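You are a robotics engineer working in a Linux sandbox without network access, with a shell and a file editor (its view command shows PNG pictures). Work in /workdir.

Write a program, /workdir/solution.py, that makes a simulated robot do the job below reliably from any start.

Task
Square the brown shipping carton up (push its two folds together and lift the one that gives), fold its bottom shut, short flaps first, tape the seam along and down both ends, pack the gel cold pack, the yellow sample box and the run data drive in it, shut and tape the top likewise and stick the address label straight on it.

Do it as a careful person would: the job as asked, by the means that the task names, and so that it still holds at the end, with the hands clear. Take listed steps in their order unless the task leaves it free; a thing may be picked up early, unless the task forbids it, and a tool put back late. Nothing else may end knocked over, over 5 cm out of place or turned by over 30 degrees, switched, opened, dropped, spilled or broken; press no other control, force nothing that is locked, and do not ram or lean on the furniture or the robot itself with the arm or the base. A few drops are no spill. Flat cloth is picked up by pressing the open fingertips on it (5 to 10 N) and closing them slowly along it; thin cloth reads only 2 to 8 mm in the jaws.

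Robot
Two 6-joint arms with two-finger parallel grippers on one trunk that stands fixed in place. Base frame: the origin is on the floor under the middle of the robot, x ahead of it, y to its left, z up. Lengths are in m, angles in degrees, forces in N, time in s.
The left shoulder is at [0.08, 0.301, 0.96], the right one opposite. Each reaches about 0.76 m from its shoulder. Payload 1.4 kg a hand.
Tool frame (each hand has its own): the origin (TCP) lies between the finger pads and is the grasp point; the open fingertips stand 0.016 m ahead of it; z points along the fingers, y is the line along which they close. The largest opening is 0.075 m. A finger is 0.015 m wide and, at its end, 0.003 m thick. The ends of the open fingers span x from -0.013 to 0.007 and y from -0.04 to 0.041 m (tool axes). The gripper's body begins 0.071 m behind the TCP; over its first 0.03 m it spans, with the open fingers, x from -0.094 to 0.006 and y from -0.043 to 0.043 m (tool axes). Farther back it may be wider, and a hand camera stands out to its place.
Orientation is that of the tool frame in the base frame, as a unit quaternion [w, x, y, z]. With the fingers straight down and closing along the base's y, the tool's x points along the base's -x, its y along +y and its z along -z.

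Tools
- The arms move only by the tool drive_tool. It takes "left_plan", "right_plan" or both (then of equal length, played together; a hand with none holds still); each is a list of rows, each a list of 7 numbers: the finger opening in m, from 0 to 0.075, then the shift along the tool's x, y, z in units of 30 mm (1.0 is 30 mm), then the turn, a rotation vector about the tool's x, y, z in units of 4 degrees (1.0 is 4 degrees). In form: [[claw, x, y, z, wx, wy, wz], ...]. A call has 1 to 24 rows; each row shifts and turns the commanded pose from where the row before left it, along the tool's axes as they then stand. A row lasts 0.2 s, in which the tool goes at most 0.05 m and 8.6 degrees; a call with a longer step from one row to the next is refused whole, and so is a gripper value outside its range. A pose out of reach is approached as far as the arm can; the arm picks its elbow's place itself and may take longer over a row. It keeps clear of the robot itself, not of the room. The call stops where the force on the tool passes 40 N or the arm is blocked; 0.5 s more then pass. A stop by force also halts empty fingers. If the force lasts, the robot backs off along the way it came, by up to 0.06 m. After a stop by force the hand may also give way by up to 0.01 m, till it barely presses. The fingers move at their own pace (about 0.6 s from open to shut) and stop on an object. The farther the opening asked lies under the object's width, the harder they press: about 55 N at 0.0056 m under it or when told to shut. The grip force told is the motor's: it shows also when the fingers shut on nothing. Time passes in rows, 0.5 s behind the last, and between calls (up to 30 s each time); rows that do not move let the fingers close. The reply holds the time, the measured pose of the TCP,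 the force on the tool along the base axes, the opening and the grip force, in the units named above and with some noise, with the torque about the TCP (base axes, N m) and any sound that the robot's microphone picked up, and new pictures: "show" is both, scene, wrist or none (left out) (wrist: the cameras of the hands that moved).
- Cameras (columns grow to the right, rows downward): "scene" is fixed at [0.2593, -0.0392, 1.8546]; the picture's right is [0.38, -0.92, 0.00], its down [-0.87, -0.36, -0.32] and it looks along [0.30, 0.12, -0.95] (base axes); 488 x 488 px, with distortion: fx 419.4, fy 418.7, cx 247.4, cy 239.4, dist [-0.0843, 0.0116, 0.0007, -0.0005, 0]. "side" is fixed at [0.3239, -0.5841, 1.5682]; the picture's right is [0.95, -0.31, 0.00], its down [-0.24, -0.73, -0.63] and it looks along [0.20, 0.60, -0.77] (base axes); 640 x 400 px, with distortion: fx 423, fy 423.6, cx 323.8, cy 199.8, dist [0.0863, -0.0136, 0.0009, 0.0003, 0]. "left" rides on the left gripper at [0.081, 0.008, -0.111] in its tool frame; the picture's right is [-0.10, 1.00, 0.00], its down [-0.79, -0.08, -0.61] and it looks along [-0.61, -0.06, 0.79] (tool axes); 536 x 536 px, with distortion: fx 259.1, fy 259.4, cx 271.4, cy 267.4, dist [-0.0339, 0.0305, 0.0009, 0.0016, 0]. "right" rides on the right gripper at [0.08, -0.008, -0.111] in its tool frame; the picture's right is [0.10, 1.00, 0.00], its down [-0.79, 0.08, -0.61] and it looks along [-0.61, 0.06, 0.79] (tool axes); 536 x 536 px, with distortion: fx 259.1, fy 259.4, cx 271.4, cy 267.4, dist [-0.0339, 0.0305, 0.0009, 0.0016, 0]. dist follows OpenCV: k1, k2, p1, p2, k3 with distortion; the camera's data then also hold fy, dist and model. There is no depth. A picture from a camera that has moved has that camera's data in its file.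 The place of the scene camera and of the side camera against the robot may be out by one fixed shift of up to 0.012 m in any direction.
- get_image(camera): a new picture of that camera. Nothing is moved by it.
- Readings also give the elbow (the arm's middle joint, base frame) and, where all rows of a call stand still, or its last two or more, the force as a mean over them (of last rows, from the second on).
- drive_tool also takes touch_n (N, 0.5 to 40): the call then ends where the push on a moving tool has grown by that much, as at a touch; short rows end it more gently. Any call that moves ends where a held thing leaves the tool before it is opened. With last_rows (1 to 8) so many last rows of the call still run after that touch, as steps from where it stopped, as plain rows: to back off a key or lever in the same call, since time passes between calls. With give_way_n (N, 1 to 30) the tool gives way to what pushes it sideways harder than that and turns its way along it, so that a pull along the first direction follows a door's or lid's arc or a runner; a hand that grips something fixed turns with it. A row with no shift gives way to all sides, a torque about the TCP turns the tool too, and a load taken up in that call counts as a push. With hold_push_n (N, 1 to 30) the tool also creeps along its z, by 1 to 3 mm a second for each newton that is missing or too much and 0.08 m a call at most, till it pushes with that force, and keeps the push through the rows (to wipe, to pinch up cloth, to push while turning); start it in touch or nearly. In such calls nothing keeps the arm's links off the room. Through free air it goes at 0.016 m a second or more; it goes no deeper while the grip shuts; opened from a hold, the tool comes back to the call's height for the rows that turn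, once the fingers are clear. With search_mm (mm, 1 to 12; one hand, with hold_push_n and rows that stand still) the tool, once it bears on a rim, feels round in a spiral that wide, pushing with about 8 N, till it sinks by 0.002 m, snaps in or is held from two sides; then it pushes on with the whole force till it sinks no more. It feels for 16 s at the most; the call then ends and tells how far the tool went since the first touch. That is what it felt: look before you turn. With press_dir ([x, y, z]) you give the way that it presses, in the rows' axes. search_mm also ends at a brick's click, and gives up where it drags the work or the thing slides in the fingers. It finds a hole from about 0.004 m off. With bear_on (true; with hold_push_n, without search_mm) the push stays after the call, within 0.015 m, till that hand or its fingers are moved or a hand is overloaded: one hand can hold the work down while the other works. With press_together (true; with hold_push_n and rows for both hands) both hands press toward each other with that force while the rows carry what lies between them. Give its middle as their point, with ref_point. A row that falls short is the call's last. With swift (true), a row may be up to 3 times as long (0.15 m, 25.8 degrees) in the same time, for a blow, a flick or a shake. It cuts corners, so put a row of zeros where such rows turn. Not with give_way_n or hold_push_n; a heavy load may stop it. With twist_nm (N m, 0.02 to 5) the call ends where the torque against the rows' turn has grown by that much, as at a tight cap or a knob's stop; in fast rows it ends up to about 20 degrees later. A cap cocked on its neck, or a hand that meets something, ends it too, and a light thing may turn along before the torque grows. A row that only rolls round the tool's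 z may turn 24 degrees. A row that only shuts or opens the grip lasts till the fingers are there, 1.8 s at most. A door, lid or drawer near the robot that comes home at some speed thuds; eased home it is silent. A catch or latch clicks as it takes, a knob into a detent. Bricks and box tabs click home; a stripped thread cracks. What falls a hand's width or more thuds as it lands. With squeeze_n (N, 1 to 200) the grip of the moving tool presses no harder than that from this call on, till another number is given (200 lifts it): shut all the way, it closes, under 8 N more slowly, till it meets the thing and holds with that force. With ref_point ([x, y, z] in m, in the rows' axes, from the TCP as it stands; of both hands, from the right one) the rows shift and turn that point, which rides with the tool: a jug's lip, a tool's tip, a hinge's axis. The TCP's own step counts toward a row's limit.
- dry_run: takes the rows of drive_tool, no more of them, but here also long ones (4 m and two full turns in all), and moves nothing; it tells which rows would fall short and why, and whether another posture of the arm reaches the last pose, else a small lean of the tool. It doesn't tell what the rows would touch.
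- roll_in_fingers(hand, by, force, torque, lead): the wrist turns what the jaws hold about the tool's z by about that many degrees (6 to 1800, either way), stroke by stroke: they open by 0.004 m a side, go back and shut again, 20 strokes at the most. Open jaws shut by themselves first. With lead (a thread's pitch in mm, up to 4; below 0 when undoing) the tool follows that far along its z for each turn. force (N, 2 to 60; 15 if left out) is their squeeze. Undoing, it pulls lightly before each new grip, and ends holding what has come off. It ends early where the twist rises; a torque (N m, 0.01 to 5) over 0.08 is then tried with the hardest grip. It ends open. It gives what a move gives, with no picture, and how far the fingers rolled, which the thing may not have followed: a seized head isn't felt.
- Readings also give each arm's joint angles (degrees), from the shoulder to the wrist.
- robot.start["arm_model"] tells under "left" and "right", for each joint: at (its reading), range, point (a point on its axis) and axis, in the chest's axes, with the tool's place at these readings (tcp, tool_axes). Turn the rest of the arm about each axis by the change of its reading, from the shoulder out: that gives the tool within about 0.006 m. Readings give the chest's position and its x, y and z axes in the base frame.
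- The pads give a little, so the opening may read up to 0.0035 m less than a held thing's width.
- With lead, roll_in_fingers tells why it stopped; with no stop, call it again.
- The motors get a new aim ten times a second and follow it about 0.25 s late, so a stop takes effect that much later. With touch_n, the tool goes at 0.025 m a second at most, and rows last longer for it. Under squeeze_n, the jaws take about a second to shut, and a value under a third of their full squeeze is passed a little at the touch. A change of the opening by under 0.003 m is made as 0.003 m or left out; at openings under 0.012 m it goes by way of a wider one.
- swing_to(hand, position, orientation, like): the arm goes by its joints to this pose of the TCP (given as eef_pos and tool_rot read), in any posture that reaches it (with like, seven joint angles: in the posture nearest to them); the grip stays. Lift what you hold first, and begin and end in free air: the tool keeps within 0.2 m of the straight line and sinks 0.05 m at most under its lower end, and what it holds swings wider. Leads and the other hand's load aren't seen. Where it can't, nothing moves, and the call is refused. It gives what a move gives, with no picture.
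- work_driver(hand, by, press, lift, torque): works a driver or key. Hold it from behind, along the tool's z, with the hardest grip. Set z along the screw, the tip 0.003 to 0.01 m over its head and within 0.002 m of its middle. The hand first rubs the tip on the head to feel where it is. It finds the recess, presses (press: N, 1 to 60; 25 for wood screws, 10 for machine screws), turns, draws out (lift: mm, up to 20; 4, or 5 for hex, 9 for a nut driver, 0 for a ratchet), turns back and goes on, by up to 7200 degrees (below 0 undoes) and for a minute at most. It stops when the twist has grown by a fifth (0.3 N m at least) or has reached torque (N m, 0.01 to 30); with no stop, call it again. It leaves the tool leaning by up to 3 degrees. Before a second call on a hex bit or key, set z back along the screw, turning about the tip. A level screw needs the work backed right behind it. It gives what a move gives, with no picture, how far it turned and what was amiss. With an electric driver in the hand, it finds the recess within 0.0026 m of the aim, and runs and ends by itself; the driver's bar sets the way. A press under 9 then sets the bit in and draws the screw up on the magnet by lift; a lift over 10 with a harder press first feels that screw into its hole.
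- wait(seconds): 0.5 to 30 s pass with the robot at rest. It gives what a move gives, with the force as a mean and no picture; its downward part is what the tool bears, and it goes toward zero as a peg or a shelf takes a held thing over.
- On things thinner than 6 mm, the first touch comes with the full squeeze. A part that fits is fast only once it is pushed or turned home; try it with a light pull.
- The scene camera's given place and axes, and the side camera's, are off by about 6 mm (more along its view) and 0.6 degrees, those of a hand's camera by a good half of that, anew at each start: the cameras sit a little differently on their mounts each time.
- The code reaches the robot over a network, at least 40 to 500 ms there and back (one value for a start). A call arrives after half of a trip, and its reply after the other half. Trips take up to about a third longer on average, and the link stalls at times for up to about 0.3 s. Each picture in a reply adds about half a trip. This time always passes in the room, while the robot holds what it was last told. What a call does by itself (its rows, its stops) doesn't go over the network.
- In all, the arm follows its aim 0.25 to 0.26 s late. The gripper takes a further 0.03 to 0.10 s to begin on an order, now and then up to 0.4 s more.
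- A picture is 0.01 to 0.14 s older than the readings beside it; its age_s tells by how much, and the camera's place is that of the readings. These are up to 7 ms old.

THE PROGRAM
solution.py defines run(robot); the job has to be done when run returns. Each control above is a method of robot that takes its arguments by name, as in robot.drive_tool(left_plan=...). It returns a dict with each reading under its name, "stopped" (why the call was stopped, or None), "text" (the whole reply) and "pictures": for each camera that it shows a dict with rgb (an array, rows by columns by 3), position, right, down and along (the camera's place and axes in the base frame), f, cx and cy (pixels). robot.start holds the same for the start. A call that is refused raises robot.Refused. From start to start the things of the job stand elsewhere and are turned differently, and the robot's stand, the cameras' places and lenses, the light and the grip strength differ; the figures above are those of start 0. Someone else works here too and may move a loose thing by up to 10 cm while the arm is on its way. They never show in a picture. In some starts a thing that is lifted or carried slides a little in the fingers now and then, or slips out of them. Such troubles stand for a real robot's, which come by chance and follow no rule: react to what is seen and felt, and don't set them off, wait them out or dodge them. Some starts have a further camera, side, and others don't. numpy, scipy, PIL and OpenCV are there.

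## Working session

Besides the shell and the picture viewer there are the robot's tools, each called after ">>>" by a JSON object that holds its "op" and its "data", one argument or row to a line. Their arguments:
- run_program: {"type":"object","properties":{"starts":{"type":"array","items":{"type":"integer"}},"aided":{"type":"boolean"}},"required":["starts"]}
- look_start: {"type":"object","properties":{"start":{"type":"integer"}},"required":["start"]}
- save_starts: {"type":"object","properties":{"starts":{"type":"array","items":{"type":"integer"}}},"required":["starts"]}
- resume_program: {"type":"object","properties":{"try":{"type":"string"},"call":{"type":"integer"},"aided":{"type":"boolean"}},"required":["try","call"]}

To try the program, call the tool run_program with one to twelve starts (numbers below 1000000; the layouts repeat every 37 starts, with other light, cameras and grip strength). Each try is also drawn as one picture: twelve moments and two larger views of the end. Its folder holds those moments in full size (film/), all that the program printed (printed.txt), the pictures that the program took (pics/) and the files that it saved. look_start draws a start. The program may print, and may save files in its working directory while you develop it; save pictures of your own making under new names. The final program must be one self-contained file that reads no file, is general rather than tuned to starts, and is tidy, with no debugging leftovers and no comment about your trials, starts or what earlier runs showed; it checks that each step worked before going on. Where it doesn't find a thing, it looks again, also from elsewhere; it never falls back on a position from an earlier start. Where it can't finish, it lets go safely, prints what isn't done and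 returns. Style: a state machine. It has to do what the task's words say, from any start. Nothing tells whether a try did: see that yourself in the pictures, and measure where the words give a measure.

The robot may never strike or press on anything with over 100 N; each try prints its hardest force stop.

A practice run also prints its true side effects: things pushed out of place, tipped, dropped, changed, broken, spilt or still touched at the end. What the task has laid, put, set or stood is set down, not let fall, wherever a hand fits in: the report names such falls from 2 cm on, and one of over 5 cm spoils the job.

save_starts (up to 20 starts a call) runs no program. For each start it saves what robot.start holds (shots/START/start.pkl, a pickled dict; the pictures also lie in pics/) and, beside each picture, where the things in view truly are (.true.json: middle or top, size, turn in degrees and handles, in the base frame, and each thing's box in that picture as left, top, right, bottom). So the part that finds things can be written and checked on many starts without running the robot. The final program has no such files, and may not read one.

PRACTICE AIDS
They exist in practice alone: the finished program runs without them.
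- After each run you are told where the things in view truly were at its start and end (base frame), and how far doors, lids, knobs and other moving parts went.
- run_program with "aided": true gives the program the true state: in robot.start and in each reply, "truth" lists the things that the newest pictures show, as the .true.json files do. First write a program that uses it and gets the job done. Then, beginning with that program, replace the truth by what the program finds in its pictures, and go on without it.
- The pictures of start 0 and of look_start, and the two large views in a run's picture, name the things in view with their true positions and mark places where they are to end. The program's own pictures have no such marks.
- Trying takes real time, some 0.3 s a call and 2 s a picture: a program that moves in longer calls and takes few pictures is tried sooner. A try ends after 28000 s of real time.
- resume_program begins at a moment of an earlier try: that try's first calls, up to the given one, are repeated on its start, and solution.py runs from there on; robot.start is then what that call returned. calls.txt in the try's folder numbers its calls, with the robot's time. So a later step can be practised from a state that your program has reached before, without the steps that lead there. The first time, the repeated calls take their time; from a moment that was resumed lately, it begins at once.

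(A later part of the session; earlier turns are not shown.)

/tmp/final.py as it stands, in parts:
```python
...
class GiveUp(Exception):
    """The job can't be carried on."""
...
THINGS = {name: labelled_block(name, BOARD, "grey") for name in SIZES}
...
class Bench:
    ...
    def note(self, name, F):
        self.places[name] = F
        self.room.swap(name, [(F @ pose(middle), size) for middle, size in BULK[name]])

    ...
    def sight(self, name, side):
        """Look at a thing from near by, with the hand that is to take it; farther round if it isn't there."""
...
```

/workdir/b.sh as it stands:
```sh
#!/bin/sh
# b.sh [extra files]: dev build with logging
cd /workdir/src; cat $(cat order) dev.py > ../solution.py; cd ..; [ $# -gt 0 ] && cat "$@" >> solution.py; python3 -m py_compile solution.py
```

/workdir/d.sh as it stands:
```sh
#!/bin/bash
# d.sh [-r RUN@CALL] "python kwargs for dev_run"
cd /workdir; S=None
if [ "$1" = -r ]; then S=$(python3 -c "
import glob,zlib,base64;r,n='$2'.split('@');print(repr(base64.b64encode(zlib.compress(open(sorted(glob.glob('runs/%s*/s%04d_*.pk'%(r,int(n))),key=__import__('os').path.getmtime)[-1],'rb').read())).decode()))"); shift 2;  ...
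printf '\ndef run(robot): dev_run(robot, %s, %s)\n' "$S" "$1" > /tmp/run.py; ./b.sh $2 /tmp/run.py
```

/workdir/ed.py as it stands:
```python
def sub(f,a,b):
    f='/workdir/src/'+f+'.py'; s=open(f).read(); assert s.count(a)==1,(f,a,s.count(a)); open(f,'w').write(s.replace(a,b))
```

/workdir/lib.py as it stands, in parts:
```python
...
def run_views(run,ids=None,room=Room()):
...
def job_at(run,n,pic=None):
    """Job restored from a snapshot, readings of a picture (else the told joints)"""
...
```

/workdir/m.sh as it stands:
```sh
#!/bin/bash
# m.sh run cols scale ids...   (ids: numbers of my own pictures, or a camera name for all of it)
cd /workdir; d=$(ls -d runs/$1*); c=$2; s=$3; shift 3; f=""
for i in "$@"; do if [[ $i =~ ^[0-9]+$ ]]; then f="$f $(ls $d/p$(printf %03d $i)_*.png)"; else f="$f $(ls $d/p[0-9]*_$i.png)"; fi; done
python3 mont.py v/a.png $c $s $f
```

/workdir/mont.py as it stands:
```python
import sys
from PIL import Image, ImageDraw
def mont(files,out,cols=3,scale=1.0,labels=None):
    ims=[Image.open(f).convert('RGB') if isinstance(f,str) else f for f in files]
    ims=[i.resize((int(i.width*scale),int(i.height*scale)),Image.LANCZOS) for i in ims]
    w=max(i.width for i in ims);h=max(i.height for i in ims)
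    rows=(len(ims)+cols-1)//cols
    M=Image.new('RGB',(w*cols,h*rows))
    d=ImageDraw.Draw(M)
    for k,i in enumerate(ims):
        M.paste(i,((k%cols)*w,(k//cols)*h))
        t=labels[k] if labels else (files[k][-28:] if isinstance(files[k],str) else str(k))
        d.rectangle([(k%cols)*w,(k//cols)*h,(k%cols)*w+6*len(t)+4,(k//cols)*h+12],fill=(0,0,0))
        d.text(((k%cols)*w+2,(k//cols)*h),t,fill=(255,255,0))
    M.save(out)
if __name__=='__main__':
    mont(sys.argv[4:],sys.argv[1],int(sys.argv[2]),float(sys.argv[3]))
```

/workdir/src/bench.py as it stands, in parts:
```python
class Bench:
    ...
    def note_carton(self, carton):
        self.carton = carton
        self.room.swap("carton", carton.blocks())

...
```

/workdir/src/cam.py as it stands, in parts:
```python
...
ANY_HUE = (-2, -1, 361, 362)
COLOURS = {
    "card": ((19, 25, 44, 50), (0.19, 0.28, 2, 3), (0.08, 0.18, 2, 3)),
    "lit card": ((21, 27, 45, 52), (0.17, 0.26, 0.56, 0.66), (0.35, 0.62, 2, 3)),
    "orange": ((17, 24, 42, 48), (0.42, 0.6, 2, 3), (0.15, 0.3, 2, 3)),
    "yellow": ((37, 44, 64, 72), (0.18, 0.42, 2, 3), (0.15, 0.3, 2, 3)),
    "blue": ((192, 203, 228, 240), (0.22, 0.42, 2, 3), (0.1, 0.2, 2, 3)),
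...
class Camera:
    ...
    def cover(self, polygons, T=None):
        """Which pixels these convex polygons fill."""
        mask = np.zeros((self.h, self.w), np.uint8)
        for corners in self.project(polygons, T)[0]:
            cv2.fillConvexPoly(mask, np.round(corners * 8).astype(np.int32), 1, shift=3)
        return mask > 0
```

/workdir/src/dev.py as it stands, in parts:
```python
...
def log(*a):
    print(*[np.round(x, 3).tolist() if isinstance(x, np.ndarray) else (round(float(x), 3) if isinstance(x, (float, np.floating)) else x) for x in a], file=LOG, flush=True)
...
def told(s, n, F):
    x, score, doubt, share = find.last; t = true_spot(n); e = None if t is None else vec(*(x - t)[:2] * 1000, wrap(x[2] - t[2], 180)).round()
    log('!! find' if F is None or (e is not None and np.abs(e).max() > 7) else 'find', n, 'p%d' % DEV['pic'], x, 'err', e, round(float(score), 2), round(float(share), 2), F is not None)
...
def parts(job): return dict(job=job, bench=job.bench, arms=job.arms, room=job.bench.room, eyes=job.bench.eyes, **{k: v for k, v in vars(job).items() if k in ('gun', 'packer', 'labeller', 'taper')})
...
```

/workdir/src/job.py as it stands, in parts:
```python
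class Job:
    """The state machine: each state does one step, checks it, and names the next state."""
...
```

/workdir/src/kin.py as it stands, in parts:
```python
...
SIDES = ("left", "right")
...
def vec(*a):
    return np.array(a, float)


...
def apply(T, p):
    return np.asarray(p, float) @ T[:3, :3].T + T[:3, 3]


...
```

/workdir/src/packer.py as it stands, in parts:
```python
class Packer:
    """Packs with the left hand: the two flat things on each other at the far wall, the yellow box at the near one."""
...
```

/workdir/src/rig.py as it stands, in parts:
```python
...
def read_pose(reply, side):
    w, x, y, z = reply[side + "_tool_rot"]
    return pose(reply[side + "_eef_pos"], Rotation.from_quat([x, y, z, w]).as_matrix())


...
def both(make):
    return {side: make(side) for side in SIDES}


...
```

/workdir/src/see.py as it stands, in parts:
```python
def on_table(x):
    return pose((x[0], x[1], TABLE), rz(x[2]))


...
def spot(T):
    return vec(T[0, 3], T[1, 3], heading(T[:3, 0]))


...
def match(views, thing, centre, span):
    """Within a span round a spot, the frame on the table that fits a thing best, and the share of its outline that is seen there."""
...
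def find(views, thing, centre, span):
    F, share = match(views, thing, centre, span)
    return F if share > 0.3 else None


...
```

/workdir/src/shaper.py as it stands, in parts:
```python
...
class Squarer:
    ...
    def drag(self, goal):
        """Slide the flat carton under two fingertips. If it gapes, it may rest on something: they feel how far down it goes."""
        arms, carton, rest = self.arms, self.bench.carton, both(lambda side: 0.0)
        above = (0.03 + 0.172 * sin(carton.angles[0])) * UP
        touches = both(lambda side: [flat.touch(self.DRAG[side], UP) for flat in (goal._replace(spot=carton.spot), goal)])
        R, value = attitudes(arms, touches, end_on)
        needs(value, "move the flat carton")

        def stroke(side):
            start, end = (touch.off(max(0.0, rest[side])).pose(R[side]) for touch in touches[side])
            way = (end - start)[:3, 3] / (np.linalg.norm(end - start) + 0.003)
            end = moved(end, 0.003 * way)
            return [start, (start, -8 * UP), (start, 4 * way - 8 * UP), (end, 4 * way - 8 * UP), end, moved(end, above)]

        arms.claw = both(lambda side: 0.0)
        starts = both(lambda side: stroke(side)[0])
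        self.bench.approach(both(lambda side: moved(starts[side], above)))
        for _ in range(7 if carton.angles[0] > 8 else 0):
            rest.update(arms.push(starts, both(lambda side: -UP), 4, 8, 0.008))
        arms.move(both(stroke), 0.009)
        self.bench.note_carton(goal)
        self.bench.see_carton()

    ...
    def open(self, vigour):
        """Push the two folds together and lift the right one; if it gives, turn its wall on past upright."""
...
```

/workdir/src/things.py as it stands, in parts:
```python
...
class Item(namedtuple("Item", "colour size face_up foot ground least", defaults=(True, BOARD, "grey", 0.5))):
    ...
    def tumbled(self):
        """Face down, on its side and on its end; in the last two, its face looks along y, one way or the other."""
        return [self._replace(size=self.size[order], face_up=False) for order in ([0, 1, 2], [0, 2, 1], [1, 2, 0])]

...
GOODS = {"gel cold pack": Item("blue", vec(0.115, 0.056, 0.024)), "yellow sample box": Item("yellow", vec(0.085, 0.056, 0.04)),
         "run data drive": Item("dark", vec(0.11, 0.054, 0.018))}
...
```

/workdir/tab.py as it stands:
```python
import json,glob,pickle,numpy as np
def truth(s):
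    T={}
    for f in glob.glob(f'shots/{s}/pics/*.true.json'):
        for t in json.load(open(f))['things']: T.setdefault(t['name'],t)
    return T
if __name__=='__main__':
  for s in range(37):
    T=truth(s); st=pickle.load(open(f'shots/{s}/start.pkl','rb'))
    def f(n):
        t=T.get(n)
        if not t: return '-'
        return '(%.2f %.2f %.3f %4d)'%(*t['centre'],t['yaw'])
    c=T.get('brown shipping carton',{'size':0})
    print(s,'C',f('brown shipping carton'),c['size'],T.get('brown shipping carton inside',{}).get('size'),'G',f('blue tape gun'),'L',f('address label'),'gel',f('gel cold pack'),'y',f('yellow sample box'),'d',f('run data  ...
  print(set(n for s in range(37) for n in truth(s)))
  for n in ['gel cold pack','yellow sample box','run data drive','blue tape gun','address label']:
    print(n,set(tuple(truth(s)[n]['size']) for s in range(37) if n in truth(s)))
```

```bash
cd /workdir && grep glance runs/121_start281/log.txt | tail -2; ./m.sh 121_start281 3 0.8 75 77 80 76 78 79
```

```text
glance carton p63 0.878 0.876
glance carton p79 0.783 0.782
```

View /workdir/v/a.png

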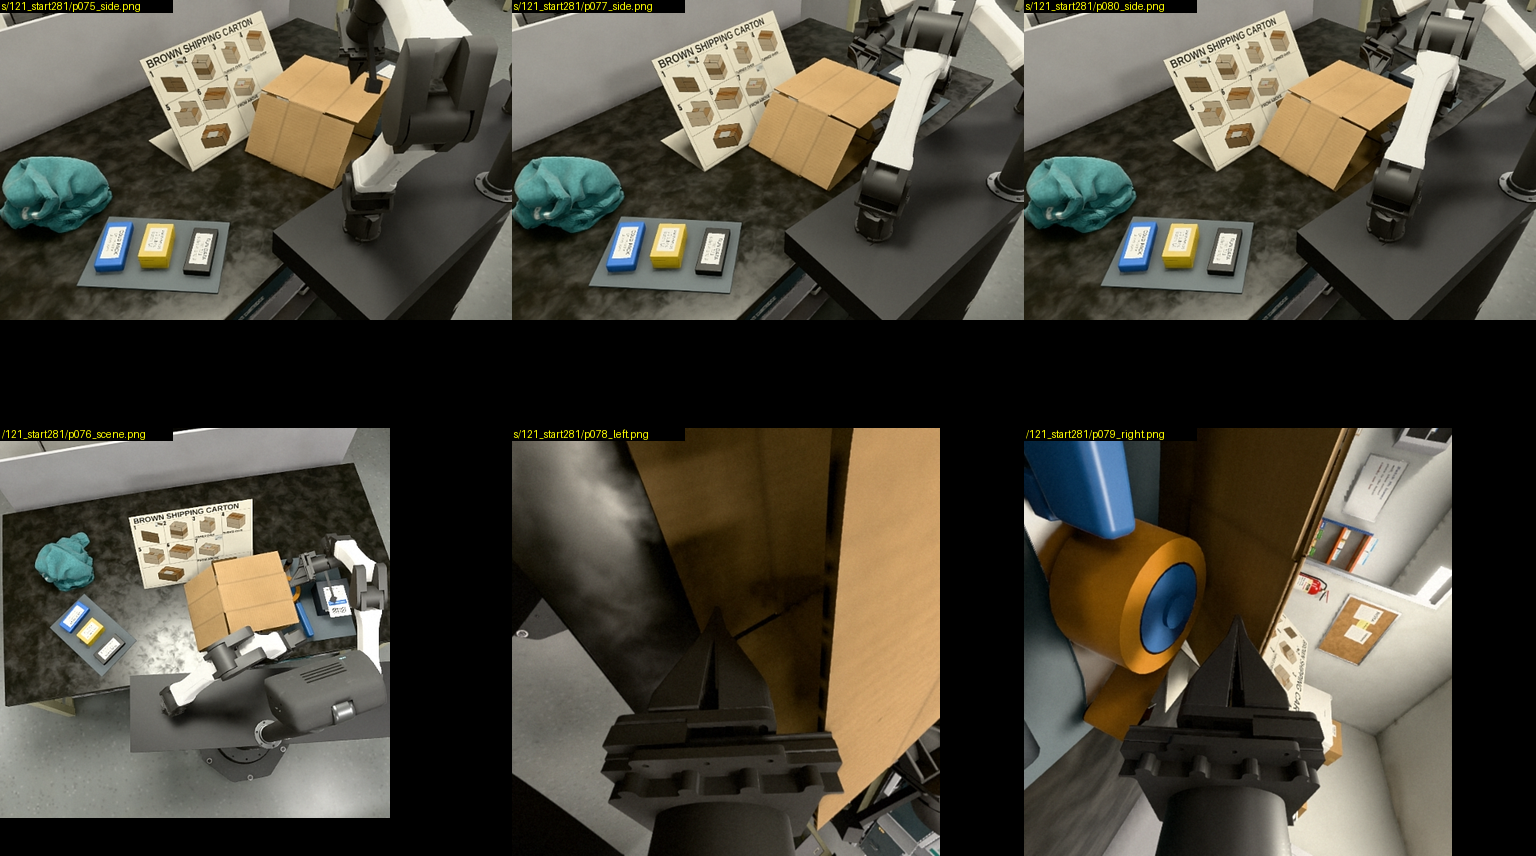

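```bash
cd /workdir && sed -i 's/range(7 if carton.angles\[0\] > 8/range(9 if carton.angles[0] > 8/' src/shaper.py; grep "STATE pack\|^pick\|!!\|>>" runs/118_start287/log.txt | cut -c1-150; grep "!!\|>>" runs/118_start291/log.txt | cut -c1-150
```

```text
  >>#290 ['heard: rip, rip']
  >>#307 ['heard: snap']
STATE pack #360 sim 597 real 1560 cpu 31
pick gel cold pack 0.627 [0.0, -0.0, -1.0] width 0.056
STATE pack #392 sim 656 real 1691 cpu 36
STATE pack #408 sim 679 real 1758 cpu 36
pick yellow sample box 1.0 [0.0, 0.0, -1.0] width 0.056
STATE pack #422 sim 699 real 1804 cpu 37
STATE pack #436 sim 720 real 1869 cpu 38
pick run data drive 1.0 [0.174, -0.0, -0.985] width 0.054
STATE pack #450 sim 740 real 1917 cpu 39
STATE pack #465 sim 761 real 1983 cpu 39
  >>#617 ['heard: snap, rip']
  >>#636 ['heard: rip, rip']
  >>#639 ['heard: rip, rip']
  >>#651 ['heard: rip, snap, rip']
  >>#656 ['heard: snap']
  >>#294 ['heard: rip, rip']
  >>#313 ['heard: snap']
  >>#713 ['heard: snap, rip']
  >>#747 ['heard: rip, snap, rip']
  >>#752 ['heard: snap']
  >>#784 ['stopped in row 3 (right hand): the held thing left the tool; the commanded pose is now the measured one']
```

```bash
cd /workdir && cat > src/x1.py <<'EOF'
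def probe(job):
    a = job.arms; DEV['n'] = 418
    a.told, a.sent = both(a.joints), both(lambda k: read_pose(a.reply, k)); a.unsure.update(SIDES)
    job.bench.note_carton(job.bench.carton._replace(spot=vec(0.415, 0.035, 38))); job.broken_off = 'pack'
    return 'recover'
Job.probe = probe
_drag = Packer.drag
def drag(s, name, *a): log('drag', *a); _drag(s, name, *a); s.told(name)
Packer.drag = drag
EOF
./d.sh -r 118_start287@422 "first='probe', stop=('short_flaps',), again=2, most=6" src/x1.py
```

```text
(no output)
```

>>> {"op": "resume_program", "data": {
  "try": "117_start287",
  "call": 418,
  "aided": true
}}

```text
start 287: the program ran to its end; ended at 833 s after 97 calls; force stops 0; side effects: none; picture: runs/122_start287/film.png
truly, at the start (base frame, m): brown shipping carton middle [0.4, 0.091, 0.742], turned -69.0 degrees; gel cold pack middle [0.369, 0.46, 0.757], turned -107.0 degrees; brown shipping carton inside top [0.359, 0.075, 0.828], turned -69.0 degrees; yellow sample box middle [0.453, 0.422, 0.765], turned -111.0 degrees; run data drive middle [0.537, 0.385, 0.754], turned -115.0 degrees; address label middle [0.386, -0.455, 0.821], turned -80.0 degrees; brown shipping carton front bottom flap middle [0.313, 0.057, 0.742], turned to 0.0 degrees (shut 90.0, open 0.0); brown shipping carton left bottom flap middle [0.304, 0.092, 0.749], turned to 0.0 degrees (shut 90.0, open 0.0); brown shipping carton back bottom flap middle [0.374, -0.101, 0.752], turned to 0.0 degrees (shut 90.0, open 0.0); brown shipping carton right bottom flap middle [0.391, -0.132, 0.745], turned to -0.0 degrees (shut 90.0, open 0.0); brown shipping carton left wall middle [0.388, 0.124, 0.749], turned to 2.0 degrees (shut 90.0, open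 0.0); brown shipping carton back wall middle [0.462, -0.067, 0.752], turned to 178.0 degrees (shut 90.0, open 0.0); brown shipping carton front top flap middle [0.488, 0.125, 0.742], turned to 0.0 degrees (shut 90.0, open 0.0); brown shipping carton left top flap middle [0.472, 0.157, 0.749], turned to 0.0 degrees (shut 90.0, open 0.0); outgoing goods board middle [0.453, 0.422, 0.742], turned -114.0 degrees; brown shipping carton back top flap middle [0.549, -0.033, 0.752], turned to 0.0 degrees (shut 90.0, open 0.0)
truly, at the end (base frame, m): brown shipping carton middle [0.464, 0.056, 0.792], turned -67.0 degrees; gel cold pack middle [0.423, 0.028, 0.759], turned 112.0 degrees; brown shipping carton inside top [0.384, 0.022, 0.748], turned -67.0 degrees; yellow sample box middle [0.351, 0.003, 0.767], turned 113.0 degrees; run data drive middle [0.41, 0.043, 0.78], turned 114.0 degrees; address label middle [0.386, -0.455, 0.821], turned -80.0 degrees; brown shipping carton front top flap middle [0.463, 0.056, 0.886], turned to 1.2 degrees (shut 90.0, open 0.0); brown shipping carton back top flap middle [0.307, -0.018, 0.886], turned to 0.6 degrees (shut 90.0, open 0.0); brown shipping carton left top flap middle [0.338, 0.131, 0.882], turned to 0.0 degrees (shut 90.0, open 0.0); brown shipping carton right top flap middle [0.433, -0.093, 0.882], turned to 0.0 degrees (shut 90.0, open 0.0); brown shipping carton back wall middle [0.307, -0.018, 0.792], turned to 92.3 degrees (shut 90.0, open 0.0); brown shipping carton left wall middle [0.338, 0.131, 0.792], turned to 87.7 degrees (shut 90.0, open 0.0); brown shipping carton right wall middle [0.433, -0.093, 0.792], turned to 87.7 degrees (shut 90.0, open 0.0); brown shipping carton front bottom flap middle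 [0.424, 0.039, 0.742], turned to 90.2 degrees (shut 90.0, open 0.0); brown shipping carton left bottom flap middle [0.356, 0.092, 0.746], turned to 89.9 degrees (shut 90.0, open 0.0); brown shipping carton back bottom flap middle [0.346, -0.001, 0.742], turned to 90.2 degrees (shut 90.0, open 0.0)
truly, parts that move: brown shipping carton front bottom flap turns from 90 (shut) to 0 (open) degrees: 0 at the start, 0 to 90.3 on the way, 90.2 at the end; brown shipping carton left bottom flap turns from 90 (shut) to 0 (open) degrees: 0 at the start, 0 to 161.9 on the way, 89.9 at the end; brown shipping carton back bottom flap turns from 90 (shut) to 0 (open) degrees: 0 at the start, -7.5 to 90.3 on the way, 90.2 at the end; brown shipping carton right bottom flap turns from 90 (shut) to 0 (open) degrees: -0 at the start, -0 to 159 on the way, 89.9 at the end; brown shipping carton left wall turns from 90 (shut) to 0 (open) degrees: 2 at the start, 2 to 135 on the way, 87.7 at the end; brown shipping carton back wall turns from 90 (shut) to 0 (open) degrees: 178 at the start, 45 to 178 on the way, 92.3 at the end; brown shipping carton front top flap turns from 90 (shut) to 0 (open) degrees: 0 at the start, -0.1 to 6.4 on the way, 1.2 at the end; brown shipping carton left top flap turns from 90 (shut) to 0 (open) degrees: 0 at the start, 0 to 0 on the way, 0 at the end
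```

```bash
cd /workdir && sed 's/\.0\b//g' runs/122_start287/log.txt | cut -c1-190
```

```text
STATE probe #422 sim 704 real 0 cpu 1
STATE recover #418 sim 704 real 0 cpu 1
SEE p150 Upright [0.386, 0.02, 23.707] [1, 1, 1, -1] 0.86 sk 3 | in [0.384, 0.022, 0.748, 23] tilt 90 wall 88 b [90, 90, None, 90] t [0, 0, 1, 1]
STATE pack #426 sim 712 real 25 cpu 2
station [0.39, 0.02, 25] 0.905
!! find yellow sample box p153 [0.421, 0.471, -87.507] err [3, 1, 21] 0.33 0.24 False
!! find yellow sample box p153 [0.423, 0.472, -108.523] err [5, 2, 0] 0.33 0.35 False
!! find yellow sample box p156 [0.434, 0.475, -135.113] err [16, 5, -26] 0.44 0.31 False
!! find yellow sample box p156 [0.435, 0.457, -19.102] err [17, -13, 90] 0.41 0.12 False
!! find yellow sample box p159 [0.431, 0.474, -68.112] err [13, 4, 41] 0.43 0.38 False
!! find yellow sample box p159 [0.422, 0.425, -76.436] err [4, -45, 33] 0.41 0.05 False
!! find yellow sample box p162 [0.432, 0.474, -247.663] err [14, 4, 41] 0.45 0.39 False
!! find yellow sample box p162 [0.421, 0.422, -257.846] err [3, -48, 31] 0.45 0.06 False
tumbled [np.float64(0.49710982658959535), np.float64(0.8347826086956521), np.float64(0.23184357541899442)]
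facing left 0.689 0.846 1
facing left 0.199 0.802 1
facing scene -0.689 0.08 1
facing side 0.045 0.333 0
drag [-0.946, 0.325, 0] 0.06
rating take the yellow sample box 1
glance yellow sample box p169 0.802 0.802
item yellow p170 [185, 414, -27] yaw -36 tilt 0 [0.745, 0.785] tcp [157, 449, 64] [0, -0, 0] 0 in [0.384, 0.022, 0.748, 23]
STATE pack #456 sim 751 real 119 cpu 5
station [0.39, 0.02, 25] 0.905
find yellow sample box p173 [0.389, 0.476, 78.885] err [0, 3, 1] 0.79 0.89 True
glance yellow sample box p176 0.775 0.771
pick yellow sample box 1 [0, -0, -1] width 0.056
STATE pack #470 sim 768 real 164 cpu 5
rating pack the carton 0.297
glance carton p179 0.893 0.893
item yellow p180 [-38, -0, -16] yaw 0 tilt 13 [0.747, 0.805] tcp [-34, 1, 1] [-0, 0, -3] 0 in [0.384, 0.022, 0.748, 23]
item yellow p181 [-39, -1, -25] yaw -1 tilt 0 [0.747, 0.787] tcp [-16, 4, 198] [-0, -0, 1] 0 in [0.384, 0.022, 0.748, 23]
STATE pack #484 sim 790 real 241 cpu 6
station [0.39, 0.02, 25] 0.905
find run data drive p184 [0.538, 0.388, 66.211] err [1, 3, 1] 0.69 0.53 True
glance run data drive p187 0.682 0.681
pick run data drive 1 [0.174, 0, -0.985] width 0.054
STATE pack #499 sim 810 real 295 cpu 6
rating pack the carton 0.207
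glance carton p190 0.892 0.897
item run da p191 [32, 11, -3] yaw 0 tilt 10 [0.771, 0.808] tcp [33, 12, 4] [1, 0, -4] 0 in [0.384, 0.022, 0.748, 23]
item run da p192 [31, 12, -12] yaw 0 tilt 0 [0.771, 0.789] tcp [18, 15, 200] [-0, -0, 1] 0 in [0.384, 0.022, 0.748, 23]
STATE pack #513 sim 831 real 367 cpu 7
upper run data drive True [0.034, 0.013]
upper yellow sample box True [-0.034, -0.001]
STATE short_flaps #515 sim 833 real 371 cpu 7
END short_flaps #515 real 371
```

```bash
cd /workdir && cat > /tmp/t.py <<'EOF'
from lib import *
COLOURS['black']=(ANY_HUE,(-1,0,0.25,0.4),(-1,0,0.2,0.42))
for run in ('118_start281','118_start287','118_start291','122_start287'):
  L=open(f'runs/{run}/log.txt').read()
  for name in GOODS:
    m=re.findall(r'find %s p(\d+) (\[.*?\]).*True'%name,L)
    if not m: continue
    i,x=int(m[-1][0]),np.array(eval(m[-1][1]))
    V=[v for v in run_views(run,range(i-2,i+4)) if v.name=='left']; it=GOODS[name]; F=on_table(x)
    for v in V:
        k=np.ones((5,5),np.uint8); lab=cv2.dilate(v.cover(apply(F,it.parts[0][1])).astype(np.uint8),k,iterations=2)>0
        top=v.cover(apply(F,it.parts[1][1][:1])); rim=top&~lab&v.clear; col=np.median(v.rgb[rim],0); v.rgb[lab&top&v.clear]=col
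    out=[]
    for c in ([it.colour,'black'] if it.colour=='dark' else [it.colour]):
      for t in it.tumbled():
        G,sh=match(V,t._replace(colour=c),x+vec(.05,.03,0),vec(.2,.2,180)); out.append((int(np.linalg.norm((spot(G)-x)[:2])*1000),round(float(find.last[1]),2),round(float(sh),2)))
    print(run[4:],name[:6],col,out)
EOF
./p /tmp/t.py
```

```text
start281 gel co [ 32.  74. 125.] [(1, 0.81, 0.76), (11, 0.68, 0.43), (46, 0.55, 0.22)]
start281 yellow [191. 158.  36.] [(2, 0.8, 0.74), (6, 0.78, 0.39), (17, 0.69, 0.28)]
start281 run da [90. 88. 82.] [(12, 0.84, 0.17), (219, 0.84, 0.0), (156, 0.87, 0.0), (188, 0.78, 0.01), (150, 0.81, 0.11), (157, 0.87, 0.0)]
start287 gel co [ 58. 130. 229.] [(1, 0.9, 0.99), (14, 0.75, 0.42), (33, 0.61, 0.25)]
start287 yellow [254. 231. 108.] [(0, 0.84, 0.78), (5, 0.8, 0.48), (24, 0.79, 0.24)]
start287 run da [63. 67. 68.] [(0, 0.89, 0.34), (154, 0.9, 0.01), (114, 0.91, 0.01), (0, 0.82, 0.57), (159, 0.9, 0.07), (111, 0.91, 0.03)]
start291 gel co [ 43.  96. 169.] [(1, 0.89, 0.88), (2, 0.75, 0.35), (28, 0.66, 0.31)]
start291 yellow [212. 183.  60.] [(1, 0.8, 0.88), (8, 0.77, 0.54), (18, 0.69, 0.3)]
start291 run da [58.5 59.  62. ] [(1, 0.87, 0.45), (152, 0.86, 0.18), (76, 0.91, 0.0), (1, 0.83, 0.57), (18, 0.82, 0.15), (73, 0.9, 0.01)]
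start287 yellow [253. 228. 119.] [(0, 0.84, 0.83), (3, 0.81, 0.34), (17, 0.76, 0.29)]
start287 run da [73. 78. 80.] [(0, 0.88, 0.42), (143, 0.9, 0.02), (115, 0.91, 0.01), (0, 0.78, 0.62), (134, 0.89, 0.04), (113, 0.91, 0.04)]
```

```bash
cd /workdir && cat > /tmp/e.py <<'EOF'
from ed import sub
sub('see','''    """Within a span round a spot, the frame on the table that fits a thing best, and the share of its outline that is seen there."""
''','''    """The frame on the table of a thing that lies within a span round a spot, and the share of its outline seen; or None and 0."""
''')
sub('see','''    return on_table(x), share * (score > thing.least)


def find(views, thing, centre, span):
    F, share = match(views, thing, centre, span)
    return F if share > 0.3 else None
''','''    return (on_table(x), share) if score > thing.least and share > 0.3 else (None, 0)


def find(views, thing, centre, span):
    return match(views, thing, centre, span)[0]
''')
sub('bench','''        tumbled = GOODS[name].tumbled() if name in GOODS else []
        fits = [match(near, item, centre, vec(*span)) for item in tumbled]
        log('tumbled', [share for _, share in fits]) #D
        best = np.argmax([0.5] + [share for _, share in fits]) - 1
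        if best < 0:
            raise GiveUp("the %s wasn't found again" % name)
        self.things[name] = tumbled[best]
        self.note(name, fits[best][0])
        return self.places[name]
''','''        lies = [THINGS[name]] + (GOODS[name].tumbled() if name in GOODS else [])
        F, _, self.things[name] = max(((*match(near, thing, centre, vec(*span)), thing) for thing in lies), key=lambda fit: fit[1])
        log('tumbled', _, self.things[name][:3] if name in GOODS else '') #D
        if F is None:
            raise GiveUp("the %s wasn't found again" % name)
        self.note(name, F)
        return F
''')
sub('bench','''        """Look at a thing from near by, with the hand that is to take it; farther round if it isn't there."""''',
'''        """Look at a thing from near by, with the hand that is to take it; farther round if it isn't there.
        In the end, allow that it may have tumbled over in a fall."""''')
EOF
PYTHONPATH=. python3 /tmp/e.py; cat > /tmp/t.py <<'EOF'
from lib import *
job=job_at('122_start287',426); b=job.bench
V=run_views('122_start287',range(151,163)); it=iter([v for v in V if v.name=='left'])
b.look_at=lambda *a:[next(it)]; b.overview_of=lambda n:V[-2:]; b.told=lambda *a:None
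print(spot(b.sight('yellow sample box','left')), b.things['yellow sample box'])
EOF
./p /tmp/t.py; python3 final.py; cp solution.py old/final_c20a.py; rm -rf old/src_c20a; cp -r src old/src_c20a; python3 -m pyflakes solution.py 2>/dev/null | head; awk 'length>140' solution.py | wc -l
```

```text
[ 0.418  0.474 71.061] Item(colour='yellow', size=array([0.085, 0.04 , 0.056]), face_up=False, foot=0.005, ground='grey', least=0.5)
lines 2570 longest 151
undefined set()
unused set()
dev words ['log', 'told']
4
```

>>> {"op": "run_program", "data": {
  "starts": [293,294,295,296,297,298,299,300,301,302,303,304]
}}

```text
start 293: the program ran to its end; ended at 1155 s after 817 calls; force stops 0; side effects: none; picture: runs/123_start293/film.png
truly, at the start (base frame, m): brown shipping carton middle [0.406, 0.134, 0.742], turned -85.0 degrees; gel cold pack middle [0.517, 0.445, 0.757], turned 84.0 degrees; brown shipping carton inside top [0.361, 0.131, 0.828], turned -85.0 degrees; yellow sample box middle [0.427, 0.466, 0.765], turned 80.0 degrees; run data drive middle [0.337, 0.487, 0.754], turned 76.0 degrees; address label middle [0.407, -0.405, 0.821], turned -96.0 degrees; brown shipping carton back bottom flap middle [0.326, -0.042, 0.752], turned to 0.0 degrees (shut 90.0, open 0.0); brown shipping carton front bottom flap middle [0.312, 0.127, 0.742], turned to 0.0 degrees (shut 90.0, open 0.0); brown shipping carton back wall middle [0.419, -0.035, 0.752], turned to 178.0 degrees (shut 90.0, open 0.0); brown shipping carton left bottom flap middle [0.314, 0.162, 0.749], turned to 0.0 degrees (shut 90.0, open 0.0); brown shipping carton left wall middle [0.403, 0.169, 0.749], turned to 2.0 degrees (shut 90.0, open 0.0); brown shipping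 carton back top flap middle [0.513, -0.028, 0.752], turned to 0.0 degrees (shut 90.0, open 0.0); outgoing goods board middle [0.427, 0.466, 0.742], turned 77.0 degrees; brown shipping carton front top flap middle [0.499, 0.142, 0.742], turned to 0.0 degrees (shut 90.0, open 0.0); brown shipping carton left top flap middle [0.493, 0.176, 0.749], turned to 0.0 degrees (shut 90.0, open 0.0); blue tape gun middle [0.466, -0.256, 0.774], turned 4.0 degrees
truly, at the end (base frame, m): brown shipping carton middle [0.506, 0.085, 0.792], turned -55.0 degrees; address label middle [0.4, 0.009, 0.845], turned 34.0 degrees; label feeder middle [0.422, -0.392, 0.782], turned -101.0 degrees; outgoing goods board middle [0.427, 0.466, 0.742], turned 77.0 degrees; packing tool board middle [0.469, -0.336, 0.742], turned -96.0 degrees
truly, parts that move: brown shipping carton back bottom flap turns from 90 (shut) to 0 (open) degrees: 0 at the start, -8.3 to 90.3 on the way, 90 at the end; brown shipping carton front bottom flap turns from 90 (shut) to 0 (open) degrees: 0 at the start, 0 to 90.3 on the way, 90 at the end; brown shipping carton back wall turns from 90 (shut) to 0 (open) degrees: 178 at the start, 45 to 178 on the way, 92.3 at the end; brown shipping carton left bottom flap turns from 90 (shut) to 0 (open) degrees: 0 at the start, 0 to 155.2 on the way, 89.7 at the end; brown shipping carton left wall turns from 90 (shut) to 0 (open) degrees: 2 at the start, 2 to 135 on the way, 87.7 at the end; brown shipping carton back top flap turns from 90 (shut) to 0 (open) degrees: 0 at the start, -0.4 to 90.3 on the way, 90.2 at the end; brown shipping carton front top flap turns from 90 (shut) to 0 (open) degrees: 0 at the start, 0 to 90.3 on the way, 90.2 at the end;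 brown shipping carton left top flap turns from 90 (shut) to 0 (open) degrees: 0 at the start, 0 to 153.1 on the way, 89.9 at the end
The carton is packed, taped and labelled.

start 294: the program ran to its end; ended at 1100 s after 734 calls; force stops 0; side effects: none; picture: runs/123_start294/film.png
truly, at the start (base frame, m): brown shipping carton middle [0.497, 0.078, 0.742], turned -113.0 degrees; gel cold pack middle [0.423, 0.471, 0.757], turned -133.0 degrees; brown shipping carton inside top [0.456, 0.096, 0.828], turned -113.0 degrees; yellow sample box middle [0.483, 0.401, 0.765], turned -136.0 degrees; run data drive middle [0.543, 0.331, 0.754], turned -140.0 degrees; address label middle [0.364, -0.436, 0.821], turned -96.0 degrees; brown shipping carton back bottom flap middle [0.344, -0.042, 0.752], turned to 0.0 degrees (shut 90.0, open 0.0); brown shipping carton back wall middle [0.431, -0.078, 0.752], turned to 178.0 degrees (shut 90.0, open 0.0); brown shipping carton front bottom flap middle [0.41, 0.115, 0.742], turned to 0.0 degrees (shut 90.0, open 0.0); brown shipping carton back top flap middle [0.517, -0.115, 0.752], turned to 0.0 degrees (shut 90.0, open 0.0); brown shipping carton left bottom flap middle [0.427, 0.146, 0.749], turned to 0.0 degrees (shut 90.0, open 0.0); blue tape gun middle [0.424, -0.288, 0.774], turned 4.0 degrees; outgoing goods board middle [0.483, 0.401, 0.742], turned -139.0 degrees; brown shipping carton left wall middle [0.51, 0.111, 0.749], turned to 2.0 degrees (shut 90.0, open 0.0); brown shipping carton front top flap middle [0.583, 0.042, 0.742], turned to 0.0 degrees (shut 90.0, open 0.0); brown shipping carton left top flap middle [0.593, 0.076, 0.749], turned to 0.0 degrees (shut 90.0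, open 0.0)
truly, at the end (base frame, m): brown shipping carton middle [0.516, 0.07, 0.792], turned -51.0 degrees; address label middle [0.411, -0.014, 0.845], turned 41.0 degrees; label feeder middle [0.391, -0.442, 0.782], turned -97.0 degrees; packing tool board middle [0.427, -0.37, 0.742], turned -96.0 degrees; outgoing goods board middle [0.483, 0.401, 0.742], turned -139.0 degrees; blue tape gun middle [0.421, -0.288, 0.774], turned 4.0 degrees
truly, parts that move: brown shipping carton back bottom flap turns from 90 (shut) to 0 (open) degrees: 0 at the start, -8.8 to 90.3 on the way, 90 at the end; brown shipping carton back wall turns from 90 (shut) to 0 (open) degrees: 178 at the start, 45 to 178 on the way, 92.3 at the end; brown shipping carton front bottom flap turns from 90 (shut) to 0 (open) degrees: 0 at the start, 0 to 90.3 on the way, 90 at the end; brown shipping carton back top flap turns from 90 (shut) to 0 (open) degrees: 0 at the start, -0.4 to 90.4 on the way, 90.3 at the end; brown shipping carton left bottom flap turns from 90 (shut) to 0 (open) degrees: 0 at the start, 0 to 148.9 on the way, 89.8 at the end; brown shipping carton left wall turns from 90 (shut) to 0 (open) degrees: 2 at the start, 2 to 135 on the way, 87.7 at the end; brown shipping carton front top flap turns from 90 (shut) to 0 (open) degrees: 0 at the start, 0 to 90.3 on the way, 90.2 at the end; brown shipping carton left top flap turns from 90 (shut) to 0 (open) degrees: 0 at the start, 0 to 162.2 on the way, 92.2 at the end
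The carton is packed, taped and labelled.

start 295: the program ran to its end; ended at 1250 s after 763 calls; force stops 0; side effects: none; picture: runs/123_start295/film.png
truly, at the start (base frame, m): brown shipping carton middle [0.494, 0.163, 0.742], turned -76.0 degrees; gel cold pack middle [0.487, 0.583, 0.757], turned 169.0 degrees; brown shipping carton inside top [0.451, 0.153, 0.828], turned -76.0 degrees; yellow sample box middle [0.459, 0.495, 0.765], turned 165.0 degrees; run data drive middle [0.43, 0.408, 0.754], turned 161.0 degrees; address label middle [0.467, -0.361, 0.821], turned -84.0 degrees; brown shipping carton back bottom flap middle [0.443, -0.024, 0.752], turned to 0.0 degrees (shut 90.0, open 0.0); brown shipping carton front bottom flap middle [0.403, 0.141, 0.742], turned to 0.0 degrees (shut 90.0, open 0.0); brown shipping carton left bottom flap middle [0.398, 0.176, 0.749], turned to 0.0 degrees (shut 90.0, open 0.0); brown shipping carton right bottom flap middle [0.455, -0.057, 0.745], turned to -0.0 degrees (shut 90.0, open 0.0); brown shipping carton back wall middle [0.534, -0.002, 0.752], turned to 178.0 degrees (shut 90.0, open 0.0); brown shipping carton left wall middle [0.486, 0.198, 0.749], turned to 2.0 degrees (shut 90.0, open 0.0); blue tape gun middle [0.495, -0.203, 0.774], turned 16.0 degrees; outgoing goods board middle [0.459, 0.495, 0.742], turned 162.0 degrees; brown shipping carton back top flap middle [0.625, 0.02, 0.752], turned to 0.0 degrees (shut 90.0, open 0.0); brown shipping carton front top flap middle [0.585, 0.185, 0.742], turned to 0.0 degrees (shut 90.0, open 0.0)
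truly, at the end (base frame, m): brown shipping carton middle [0.479, 0.116, 0.792], turned -52.0 degrees; address label middle [0.376, 0.033, 0.845], turned 39.0 degrees; outgoing goods board middle [0.459, 0.495, 0.742], turned 162.0 degrees; label feeder middle [0.495, -0.361, 0.782], turned -85.0 degrees; brown shipping carton left wall middle [0.336, 0.157, 0.792], turned to 89.7 degrees (shut 90.0, open 0.0)
truly, parts that move: brown shipping carton back bottom flap turns from 90 (shut) to 0 (open) degrees: 0 at the start, -8.1 to 90.3 on the way, 90 at the end; brown shipping carton front bottom flap turns from 90 (shut) to 0 (open) degrees: 0 at the start, 0 to 90.3 on the way, 90 at the end; brown shipping carton left bottom flap turns from 90 (shut) to 0 (open) degrees: 0 at the start, 0 to 157 on the way, 89.7 at the end; brown shipping carton right bottom flap turns from 90 (shut) to 0 (open) degrees: -0 at the start, -0 to 155 on the way, 89.7 at the end; brown shipping carton back wall turns from 90 (shut) to 0 (open) degrees: 178 at the start, 45 to 178 on the way, 90.3 at the end; brown shipping carton left wall turns from 90 (shut) to 0 (open) degrees: 2 at the start, 2 to 135 on the way, 89.7 at the end; brown shipping carton back top flap turns from 90 (shut) to 0 (open) degrees: 0 at the start, -0.1 to 90.3 on the way, 90.2 at the end; brown shipping carton front top flap turns from 90 (shut) to 0 (open) degrees: 0 at the start, -0.2 to 90.3 on the way, 90.2 at the end
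The carton is packed, taped and labelled.

start 296: the program ran to its end; ended at 1241 s after 839 calls; force stops 0; side effects: none; picture: runs/123_start296/film.png
truly, at the start (base frame, m): brown shipping carton middle [0.522, 0.199, 0.742], turned -80.0 degrees; gel cold pack middle [0.635, 0.452, 0.757], turned 14.0 degrees; brown shipping carton inside top [0.479, 0.191, 0.828], turned -80.0 degrees; yellow sample box middle [0.623, 0.543, 0.765], turned 10.0 degrees; run data drive middle [0.612, 0.634, 0.754], turned 7.0 degrees; address label middle [0.559, -0.351, 0.821], turned -91.0 degrees; brown shipping carton back bottom flap middle [0.461, 0.015, 0.752], turned to 0.0 degrees (shut 90.0, open 0.0); brown shipping carton left bottom flap middle [0.428, 0.217, 0.749], turned to 0.0 degrees (shut 90.0, open 0.0); brown shipping carton right bottom flap middle [0.471, -0.019, 0.745], turned to -0.0 degrees (shut 90.0, open 0.0); brown shipping carton front bottom flap middle [0.43, 0.182, 0.742], turned to 0.0 degrees (shut 90.0, open 0.0); brown shipping carton left wall middle [0.516, 0.233, 0.749], turned to 2.0 degrees (shut 90.0, open 0.0); brown shipping carton back wall middle [0.553, 0.032, 0.752], turned to 178.0 degrees (shut 90.0, open 0.0); brown shipping carton right wall middle [0.559, -0.003, 0.745], turned to 2.0 degrees (shut 90.0, open 0.0); brown shipping carton left top flap middle [0.605, 0.25, 0.749], turned to 0.0 degrees (shut 90.0, open 0.0); brown shipping carton front top flap middle [0.615, 0.216, 0.742], turned to 0.0 degrees (shut 90.0, open 0.0); brown shipping carton back top flap middle [0.645, 0.049, 0.752], turned to 0.0 degrees (shut 90.0, open 0.0)
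truly, at the end (base frame, m): brown shipping carton middle [0.549, 0.119, 0.792], turned -54.0 degrees; address label middle [0.448, 0.041, 0.845], turned 37.0 degrees
truly, parts that move: brown shipping carton back bottom flap turns from 90 (shut) to 0 (open) degrees: 0 at the start, -8.3 to 90.3 on the way, 90 at the end; brown shipping carton left bottom flap turns from 90 (shut) to 0 (open) degrees: 0 at the start, 0 to 155.7 on the way, 89.7 at the end; brown shipping carton right bottom flap turns from 90 (shut) to 0 (open) degrees: -0 at the start, -0 to 154.4 on the way, 89.7 at the end; brown shipping carton front bottom flap turns from 90 (shut) to 0 (open) degrees: 0 at the start, 0 to 90.3 on the way, 90 at the end; brown shipping carton left wall turns from 90 (shut) to 0 (open) degrees: 2 at the start, 2 to 135 on the way, 88.7 at the end; brown shipping carton back wall turns from 90 (shut) to 0 (open) degrees: 178 at the start, 45 to 178 on the way, 91.3 at the end; brown shipping carton right wall turns from 90 (shut) to 0 (open) degrees: 2 at the start, 2 to 135 on the way, 88.7 at the end; brown shipping carton left top flap turns from 90 (shut) to 0 (open) degrees: 0 at the start, 0 to 146.7 on the way, 89.9 at the end
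The carton is packed, taped and labelled.

start 297: the program ran to its end; ended at 1204 s after 826 calls; force stops 0; side effects: none; picture: runs/123_start297/film.png
truly, at the start (base frame, m): brown shipping carton middle [0.466, 0.139, 0.742], turned -84.0 degrees; gel cold pack middle [0.367, 0.525, 0.757], turned -145.0 degrees; brown shipping carton inside top [0.422, 0.135, 0.828], turned -84.0 degrees; yellow sample box middle [0.41, 0.444, 0.765], turned -149.0 degrees; run data drive middle [0.454, 0.363, 0.754], turned -153.0 degrees; address label middle [0.5, -0.4, 0.821], turned -84.0 degrees; brown shipping carton back bottom flap middle [0.391, -0.04, 0.752], turned to 0.0 degrees (shut 90.0, open 0.0); brown shipping carton front bottom flap middle [0.373, 0.129, 0.742], turned to 0.0 degrees (shut 90.0, open 0.0); brown shipping carton left bottom flap middle [0.373, 0.165, 0.749], turned to 0.0 degrees (shut 90.0, open 0.0); brown shipping carton back wall middle [0.484, -0.029, 0.752], turned to 178.0 degrees (shut 90.0, open 0.0); brown shipping carton left wall middle [0.462, 0.174, 0.749], turned to 2.0 degrees (shut 90.0, open 0.0); outgoing goods board middle [0.41, 0.444, 0.742], turned -152.0 degrees; brown shipping carton back top flap middle [0.578, -0.019, 0.752], turned to 0.0 degrees (shut 90.0, open 0.0); brown shipping carton left top flap middle [0.551, 0.184, 0.749], turned to 0.0 degrees (shut 90.0, open 0.0); brown shipping carton front top flap middle [0.559, 0.15, 0.742], turned to 0.0 degrees (shut 90.0, open 0.0); blue tape gun middle [0.527, -0.242, 0.774], turned 16.0 degrees
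truly, at the end (base frame, m): brown shipping carton middle [0.503, 0.078, 0.792], turned -49.0 degrees; address label middle [0.408, -0.006, 0.845], turned 40.0 degrees; outgoing goods board middle [0.41, 0.444, 0.742], turned -152.0 degrees; label feeder middle [0.527, -0.399, 0.782], turned -84.0 degrees
truly, parts that move: brown shipping carton back bottom flap turns from 90 (shut) to 0 (open) degrees: 0 at the start, -8.8 to 90.3 on the way, 90 at the end; brown shipping carton front bottom flap turns from 90 (shut) to 0 (open) degrees: 0 at the start, 0 to 90.3 on the way, 90 at the end; brown shipping carton left bottom flap turns from 90 (shut) to 0 (open) degrees: 0 at the start, 0 to 159.1 on the way, 89.7 at the end; brown shipping carton back wall turns from 90 (shut) to 0 (open) degrees: 178 at the start, 45 to 178 on the way, 91.9 at the end; brown shipping carton left wall turns from 90 (shut) to 0 (open) degrees: 2 at the start, 2 to 127.2 on the way, 88.1 at the end; brown shipping carton back top flap turns from 90 (shut) to 0 (open) degrees: 0 at the start, 0 to 90.3 on the way, 90.2 at the end; brown shipping carton left top flap turns from 90 (shut) to 0 (open) degrees: 0 at the start, 0 to 152.2 on the way, 89.9 at the end; brown shipping carton front top flap turns from 90 (shut) to 0 (open) degrees: 0 at the start, -0.2 to 90.3 on the way, 90.1 at the end
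The carton is packed, taped and labelled.

start 298: the program ran to its end; ended at 1078 s after 792 calls; force stops 0; side effects: none; picture: runs/123_start298/film.png
truly, at the start (base frame, m): brown shipping carton middle [0.496, 0.121, 0.742], turned -92.0 degrees; gel cold pack middle [0.546, 0.343, 0.757], turned 4.0 degrees; brown shipping carton inside top [0.452, 0.123, 0.828], turned -92.0 degrees; yellow sample box middle [0.55, 0.435, 0.765], turned 1.0 degrees; run data drive middle [0.554, 0.527, 0.754], turned -3.0 degrees; address label middle [0.442, -0.393, 0.821], turned -90.0 degrees; brown shipping carton back bottom flap middle [0.396, -0.045, 0.752], turned to 0.0 degrees (shut 90.0, open 0.0); brown shipping carton right bottom flap middle [0.399, -0.08, 0.745], turned to -0.0 degrees (shut 90.0, open 0.0); brown shipping carton front bottom flap middle [0.402, 0.125, 0.742], turned to 0.0 degrees (shut 90.0, open 0.0); brown shipping carton left bottom flap middle [0.407, 0.159, 0.749], turned to 0.0 degrees (shut 90.0, open 0.0); brown shipping carton back wall middle [0.49, -0.049, 0.752], turned to 178.0 degrees (shut 90.0, open 0.0); brown shipping carton left wall middle [0.497, 0.156, 0.749], turned to 2.0 degrees (shut 90.0, open 0.0); brown shipping carton back top flap middle [0.584, -0.052, 0.752], turned to 0.0 degrees (shut 90.0, open 0.0); outgoing goods board middle [0.55, 0.435, 0.742], turned -2.0 degrees; blue tape gun middle [0.486, -0.24, 0.774], turned 10.0 degrees; brown shipping carton front top flap middle [0.59, 0.118, 0.742], turned to 0.0 degrees (shut 90.0, open 0.0)
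truly, at the end (base frame, m): brown shipping carton middle [0.495, 0.184, 0.792], turned -37.0 degrees; address label middle [0.419, 0.076, 0.845], turned 52.0 degrees; label feeder middle [0.462, -0.383, 0.782], turned -92.0 degrees; brown shipping carton left wall middle [0.348, 0.185, 0.792], turned to 87.8 degrees (shut 90.0, open 0.0); brown shipping carton left top flap middle [0.384, 0.161, 0.839], turned to 89.9 degrees (shut 90.0, open 0.0)
truly, parts that move: brown shipping carton back bottom flap turns from 90 (shut) to 0 (open) degrees: 0 at the start, -8.2 to 90.3 on the way, 90 at the end; brown shipping carton right bottom flap turns from 90 (shut) to 0 (open) degrees: -0 at the start, -0 to 158.6 on the way, 89.7 at the end; brown shipping carton front bottom flap turns from 90 (shut) to 0 (open) degrees: 0 at the start, 0 to 90.3 on the way, 90 at the end; brown shipping carton left bottom flap turns from 90 (shut) to 0 (open) degrees: 0 at the start, 0 to 155.1 on the way, 89.7 at the end; brown shipping carton back wall turns from 90 (shut) to 0 (open) degrees: 178 at the start, 45 to 178 on the way, 92.2 at the end; brown shipping carton left wall turns from 90 (shut) to 0 (open) degrees: 2 at the start, 2 to 135 on the way, 87.8 at the end; brown shipping carton back top flap turns from 90 (shut) to 0 (open) degrees: 0 at the start, 0 to 90.3 on the way, 90.2 at the end; brown shipping carton front top flap turns from 90 (shut) to 0 (open) degrees: 0 at the start, -0.1 to 90.3 on the way, 90.2 at the end
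The carton is packed, taped and labelled.

start 299: the program ran to its end; ended at 1078 s after 760 calls; force stops 0; side effects: none; picture: runs/123_start299/film.png
truly, at the start (base frame, m): brown shipping carton middle [0.489, 0.168, 0.742], turned -91.0 degrees; gel cold pack middle [0.426, 0.609, 0.757], turned -134.0 degrees; brown shipping carton inside top [0.444, 0.168, 0.828], turned -91.0 degrees; yellow sample box middle [0.485, 0.538, 0.765], turned -137.0 degrees; run data drive middle [0.544, 0.467, 0.754], turned -141.0 degrees; address label middle [0.391, -0.358, 0.821], turned -88.0 degrees; brown shipping carton back bottom flap middle [0.392, -0.001, 0.752], turned to 0.0 degrees (shut 90.0, open 0.0); brown shipping carton right bottom flap middle [0.396, -0.036, 0.745], turned to -0.0 degrees (shut 90.0, open 0.0); brown shipping carton front bottom flap middle [0.395, 0.169, 0.742], turned to 0.0 degrees (shut 90.0, open 0.0); brown shipping carton left bottom flap middle [0.399, 0.204, 0.749], turned to 0.0 degrees (shut 90.0, open 0.0); brown shipping carton back wall middle [0.486, -0.002, 0.752], turned to 178.0 degrees (shut 90.0, open 0.0); brown shipping carton left wall middle [0.489, 0.203, 0.749], turned to 2.0 degrees (shut 90.0, open 0.0); blue tape gun middle [0.43, -0.203, 0.774], turned 12.0 degrees; brown shipping carton back top flap middle [0.58, -0.004, 0.752], turned to 0.0 degrees (shut 90.0, open 0.0); brown shipping carton right top flap middle [0.576, -0.039, 0.745], turned to -0.0 degrees (shut 90.0, open 0.0); brown shipping carton front top flap middle [0.583, 0.166, 0.742], turned to 0.0 degrees (shut 90.0, open 0.0)
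truly, at the end (base frame, m): brown shipping carton middle [0.552, 0.13, 0.792], turned -45.0 degrees; address label middle [0.462, 0.039, 0.845], turned 45.0 degrees; label feeder middle [0.417, -0.359, 0.782], turned -88.0 degrees; outgoing goods board middle [0.485, 0.538, 0.742], turned -140.0 degrees; packing tool board middle [0.444, -0.282, 0.742], turned -88.0 degrees
truly, parts that move: brown shipping carton back bottom flap turns from 90 (shut) to 0 (open) degrees: 0 at the start, -8.3 to 90.3 on the way, 90 at the end; brown shipping carton right bottom flap turns from 90 (shut) to 0 (open) degrees: -0 at the start, -0 to 155.6 on the way, 89.7 at the end; brown shipping carton front bottom flap turns from 90 (shut) to 0 (open) degrees: 0 at the start, 0 to 90.3 on the way, 90 at the end; brown shipping carton left bottom flap turns from 90 (shut) to 0 (open) degrees: 0 at the start, 0 to 159.2 on the way, 89.7 at the end; brown shipping carton back wall turns from 90 (shut) to 0 (open) degrees: 178 at the start, 45 to 178 on the way, 91.3 at the end; brown shipping carton left wall turns from 90 (shut) to 0 (open) degrees: 2 at the start, 2 to 135 on the way, 88.7 at the end; brown shipping carton back top flap turns from 90 (shut) to 0 (open) degrees: 0 at the start, -0.9 to 90.3 on the way, 90.2 at the end; brown shipping carton right top flap turns from 90 (shut) to 0 (open) degrees: -0 at the start, -0 to 164.8 on the way, 95.8 at the end
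The carton is packed, taped and labelled.

start 300: the program ran to its end; ended at 1530 s after 818 calls; force stops 0; side effects: parcel goods was pushed out of place; picture: runs/123_start300/film.png
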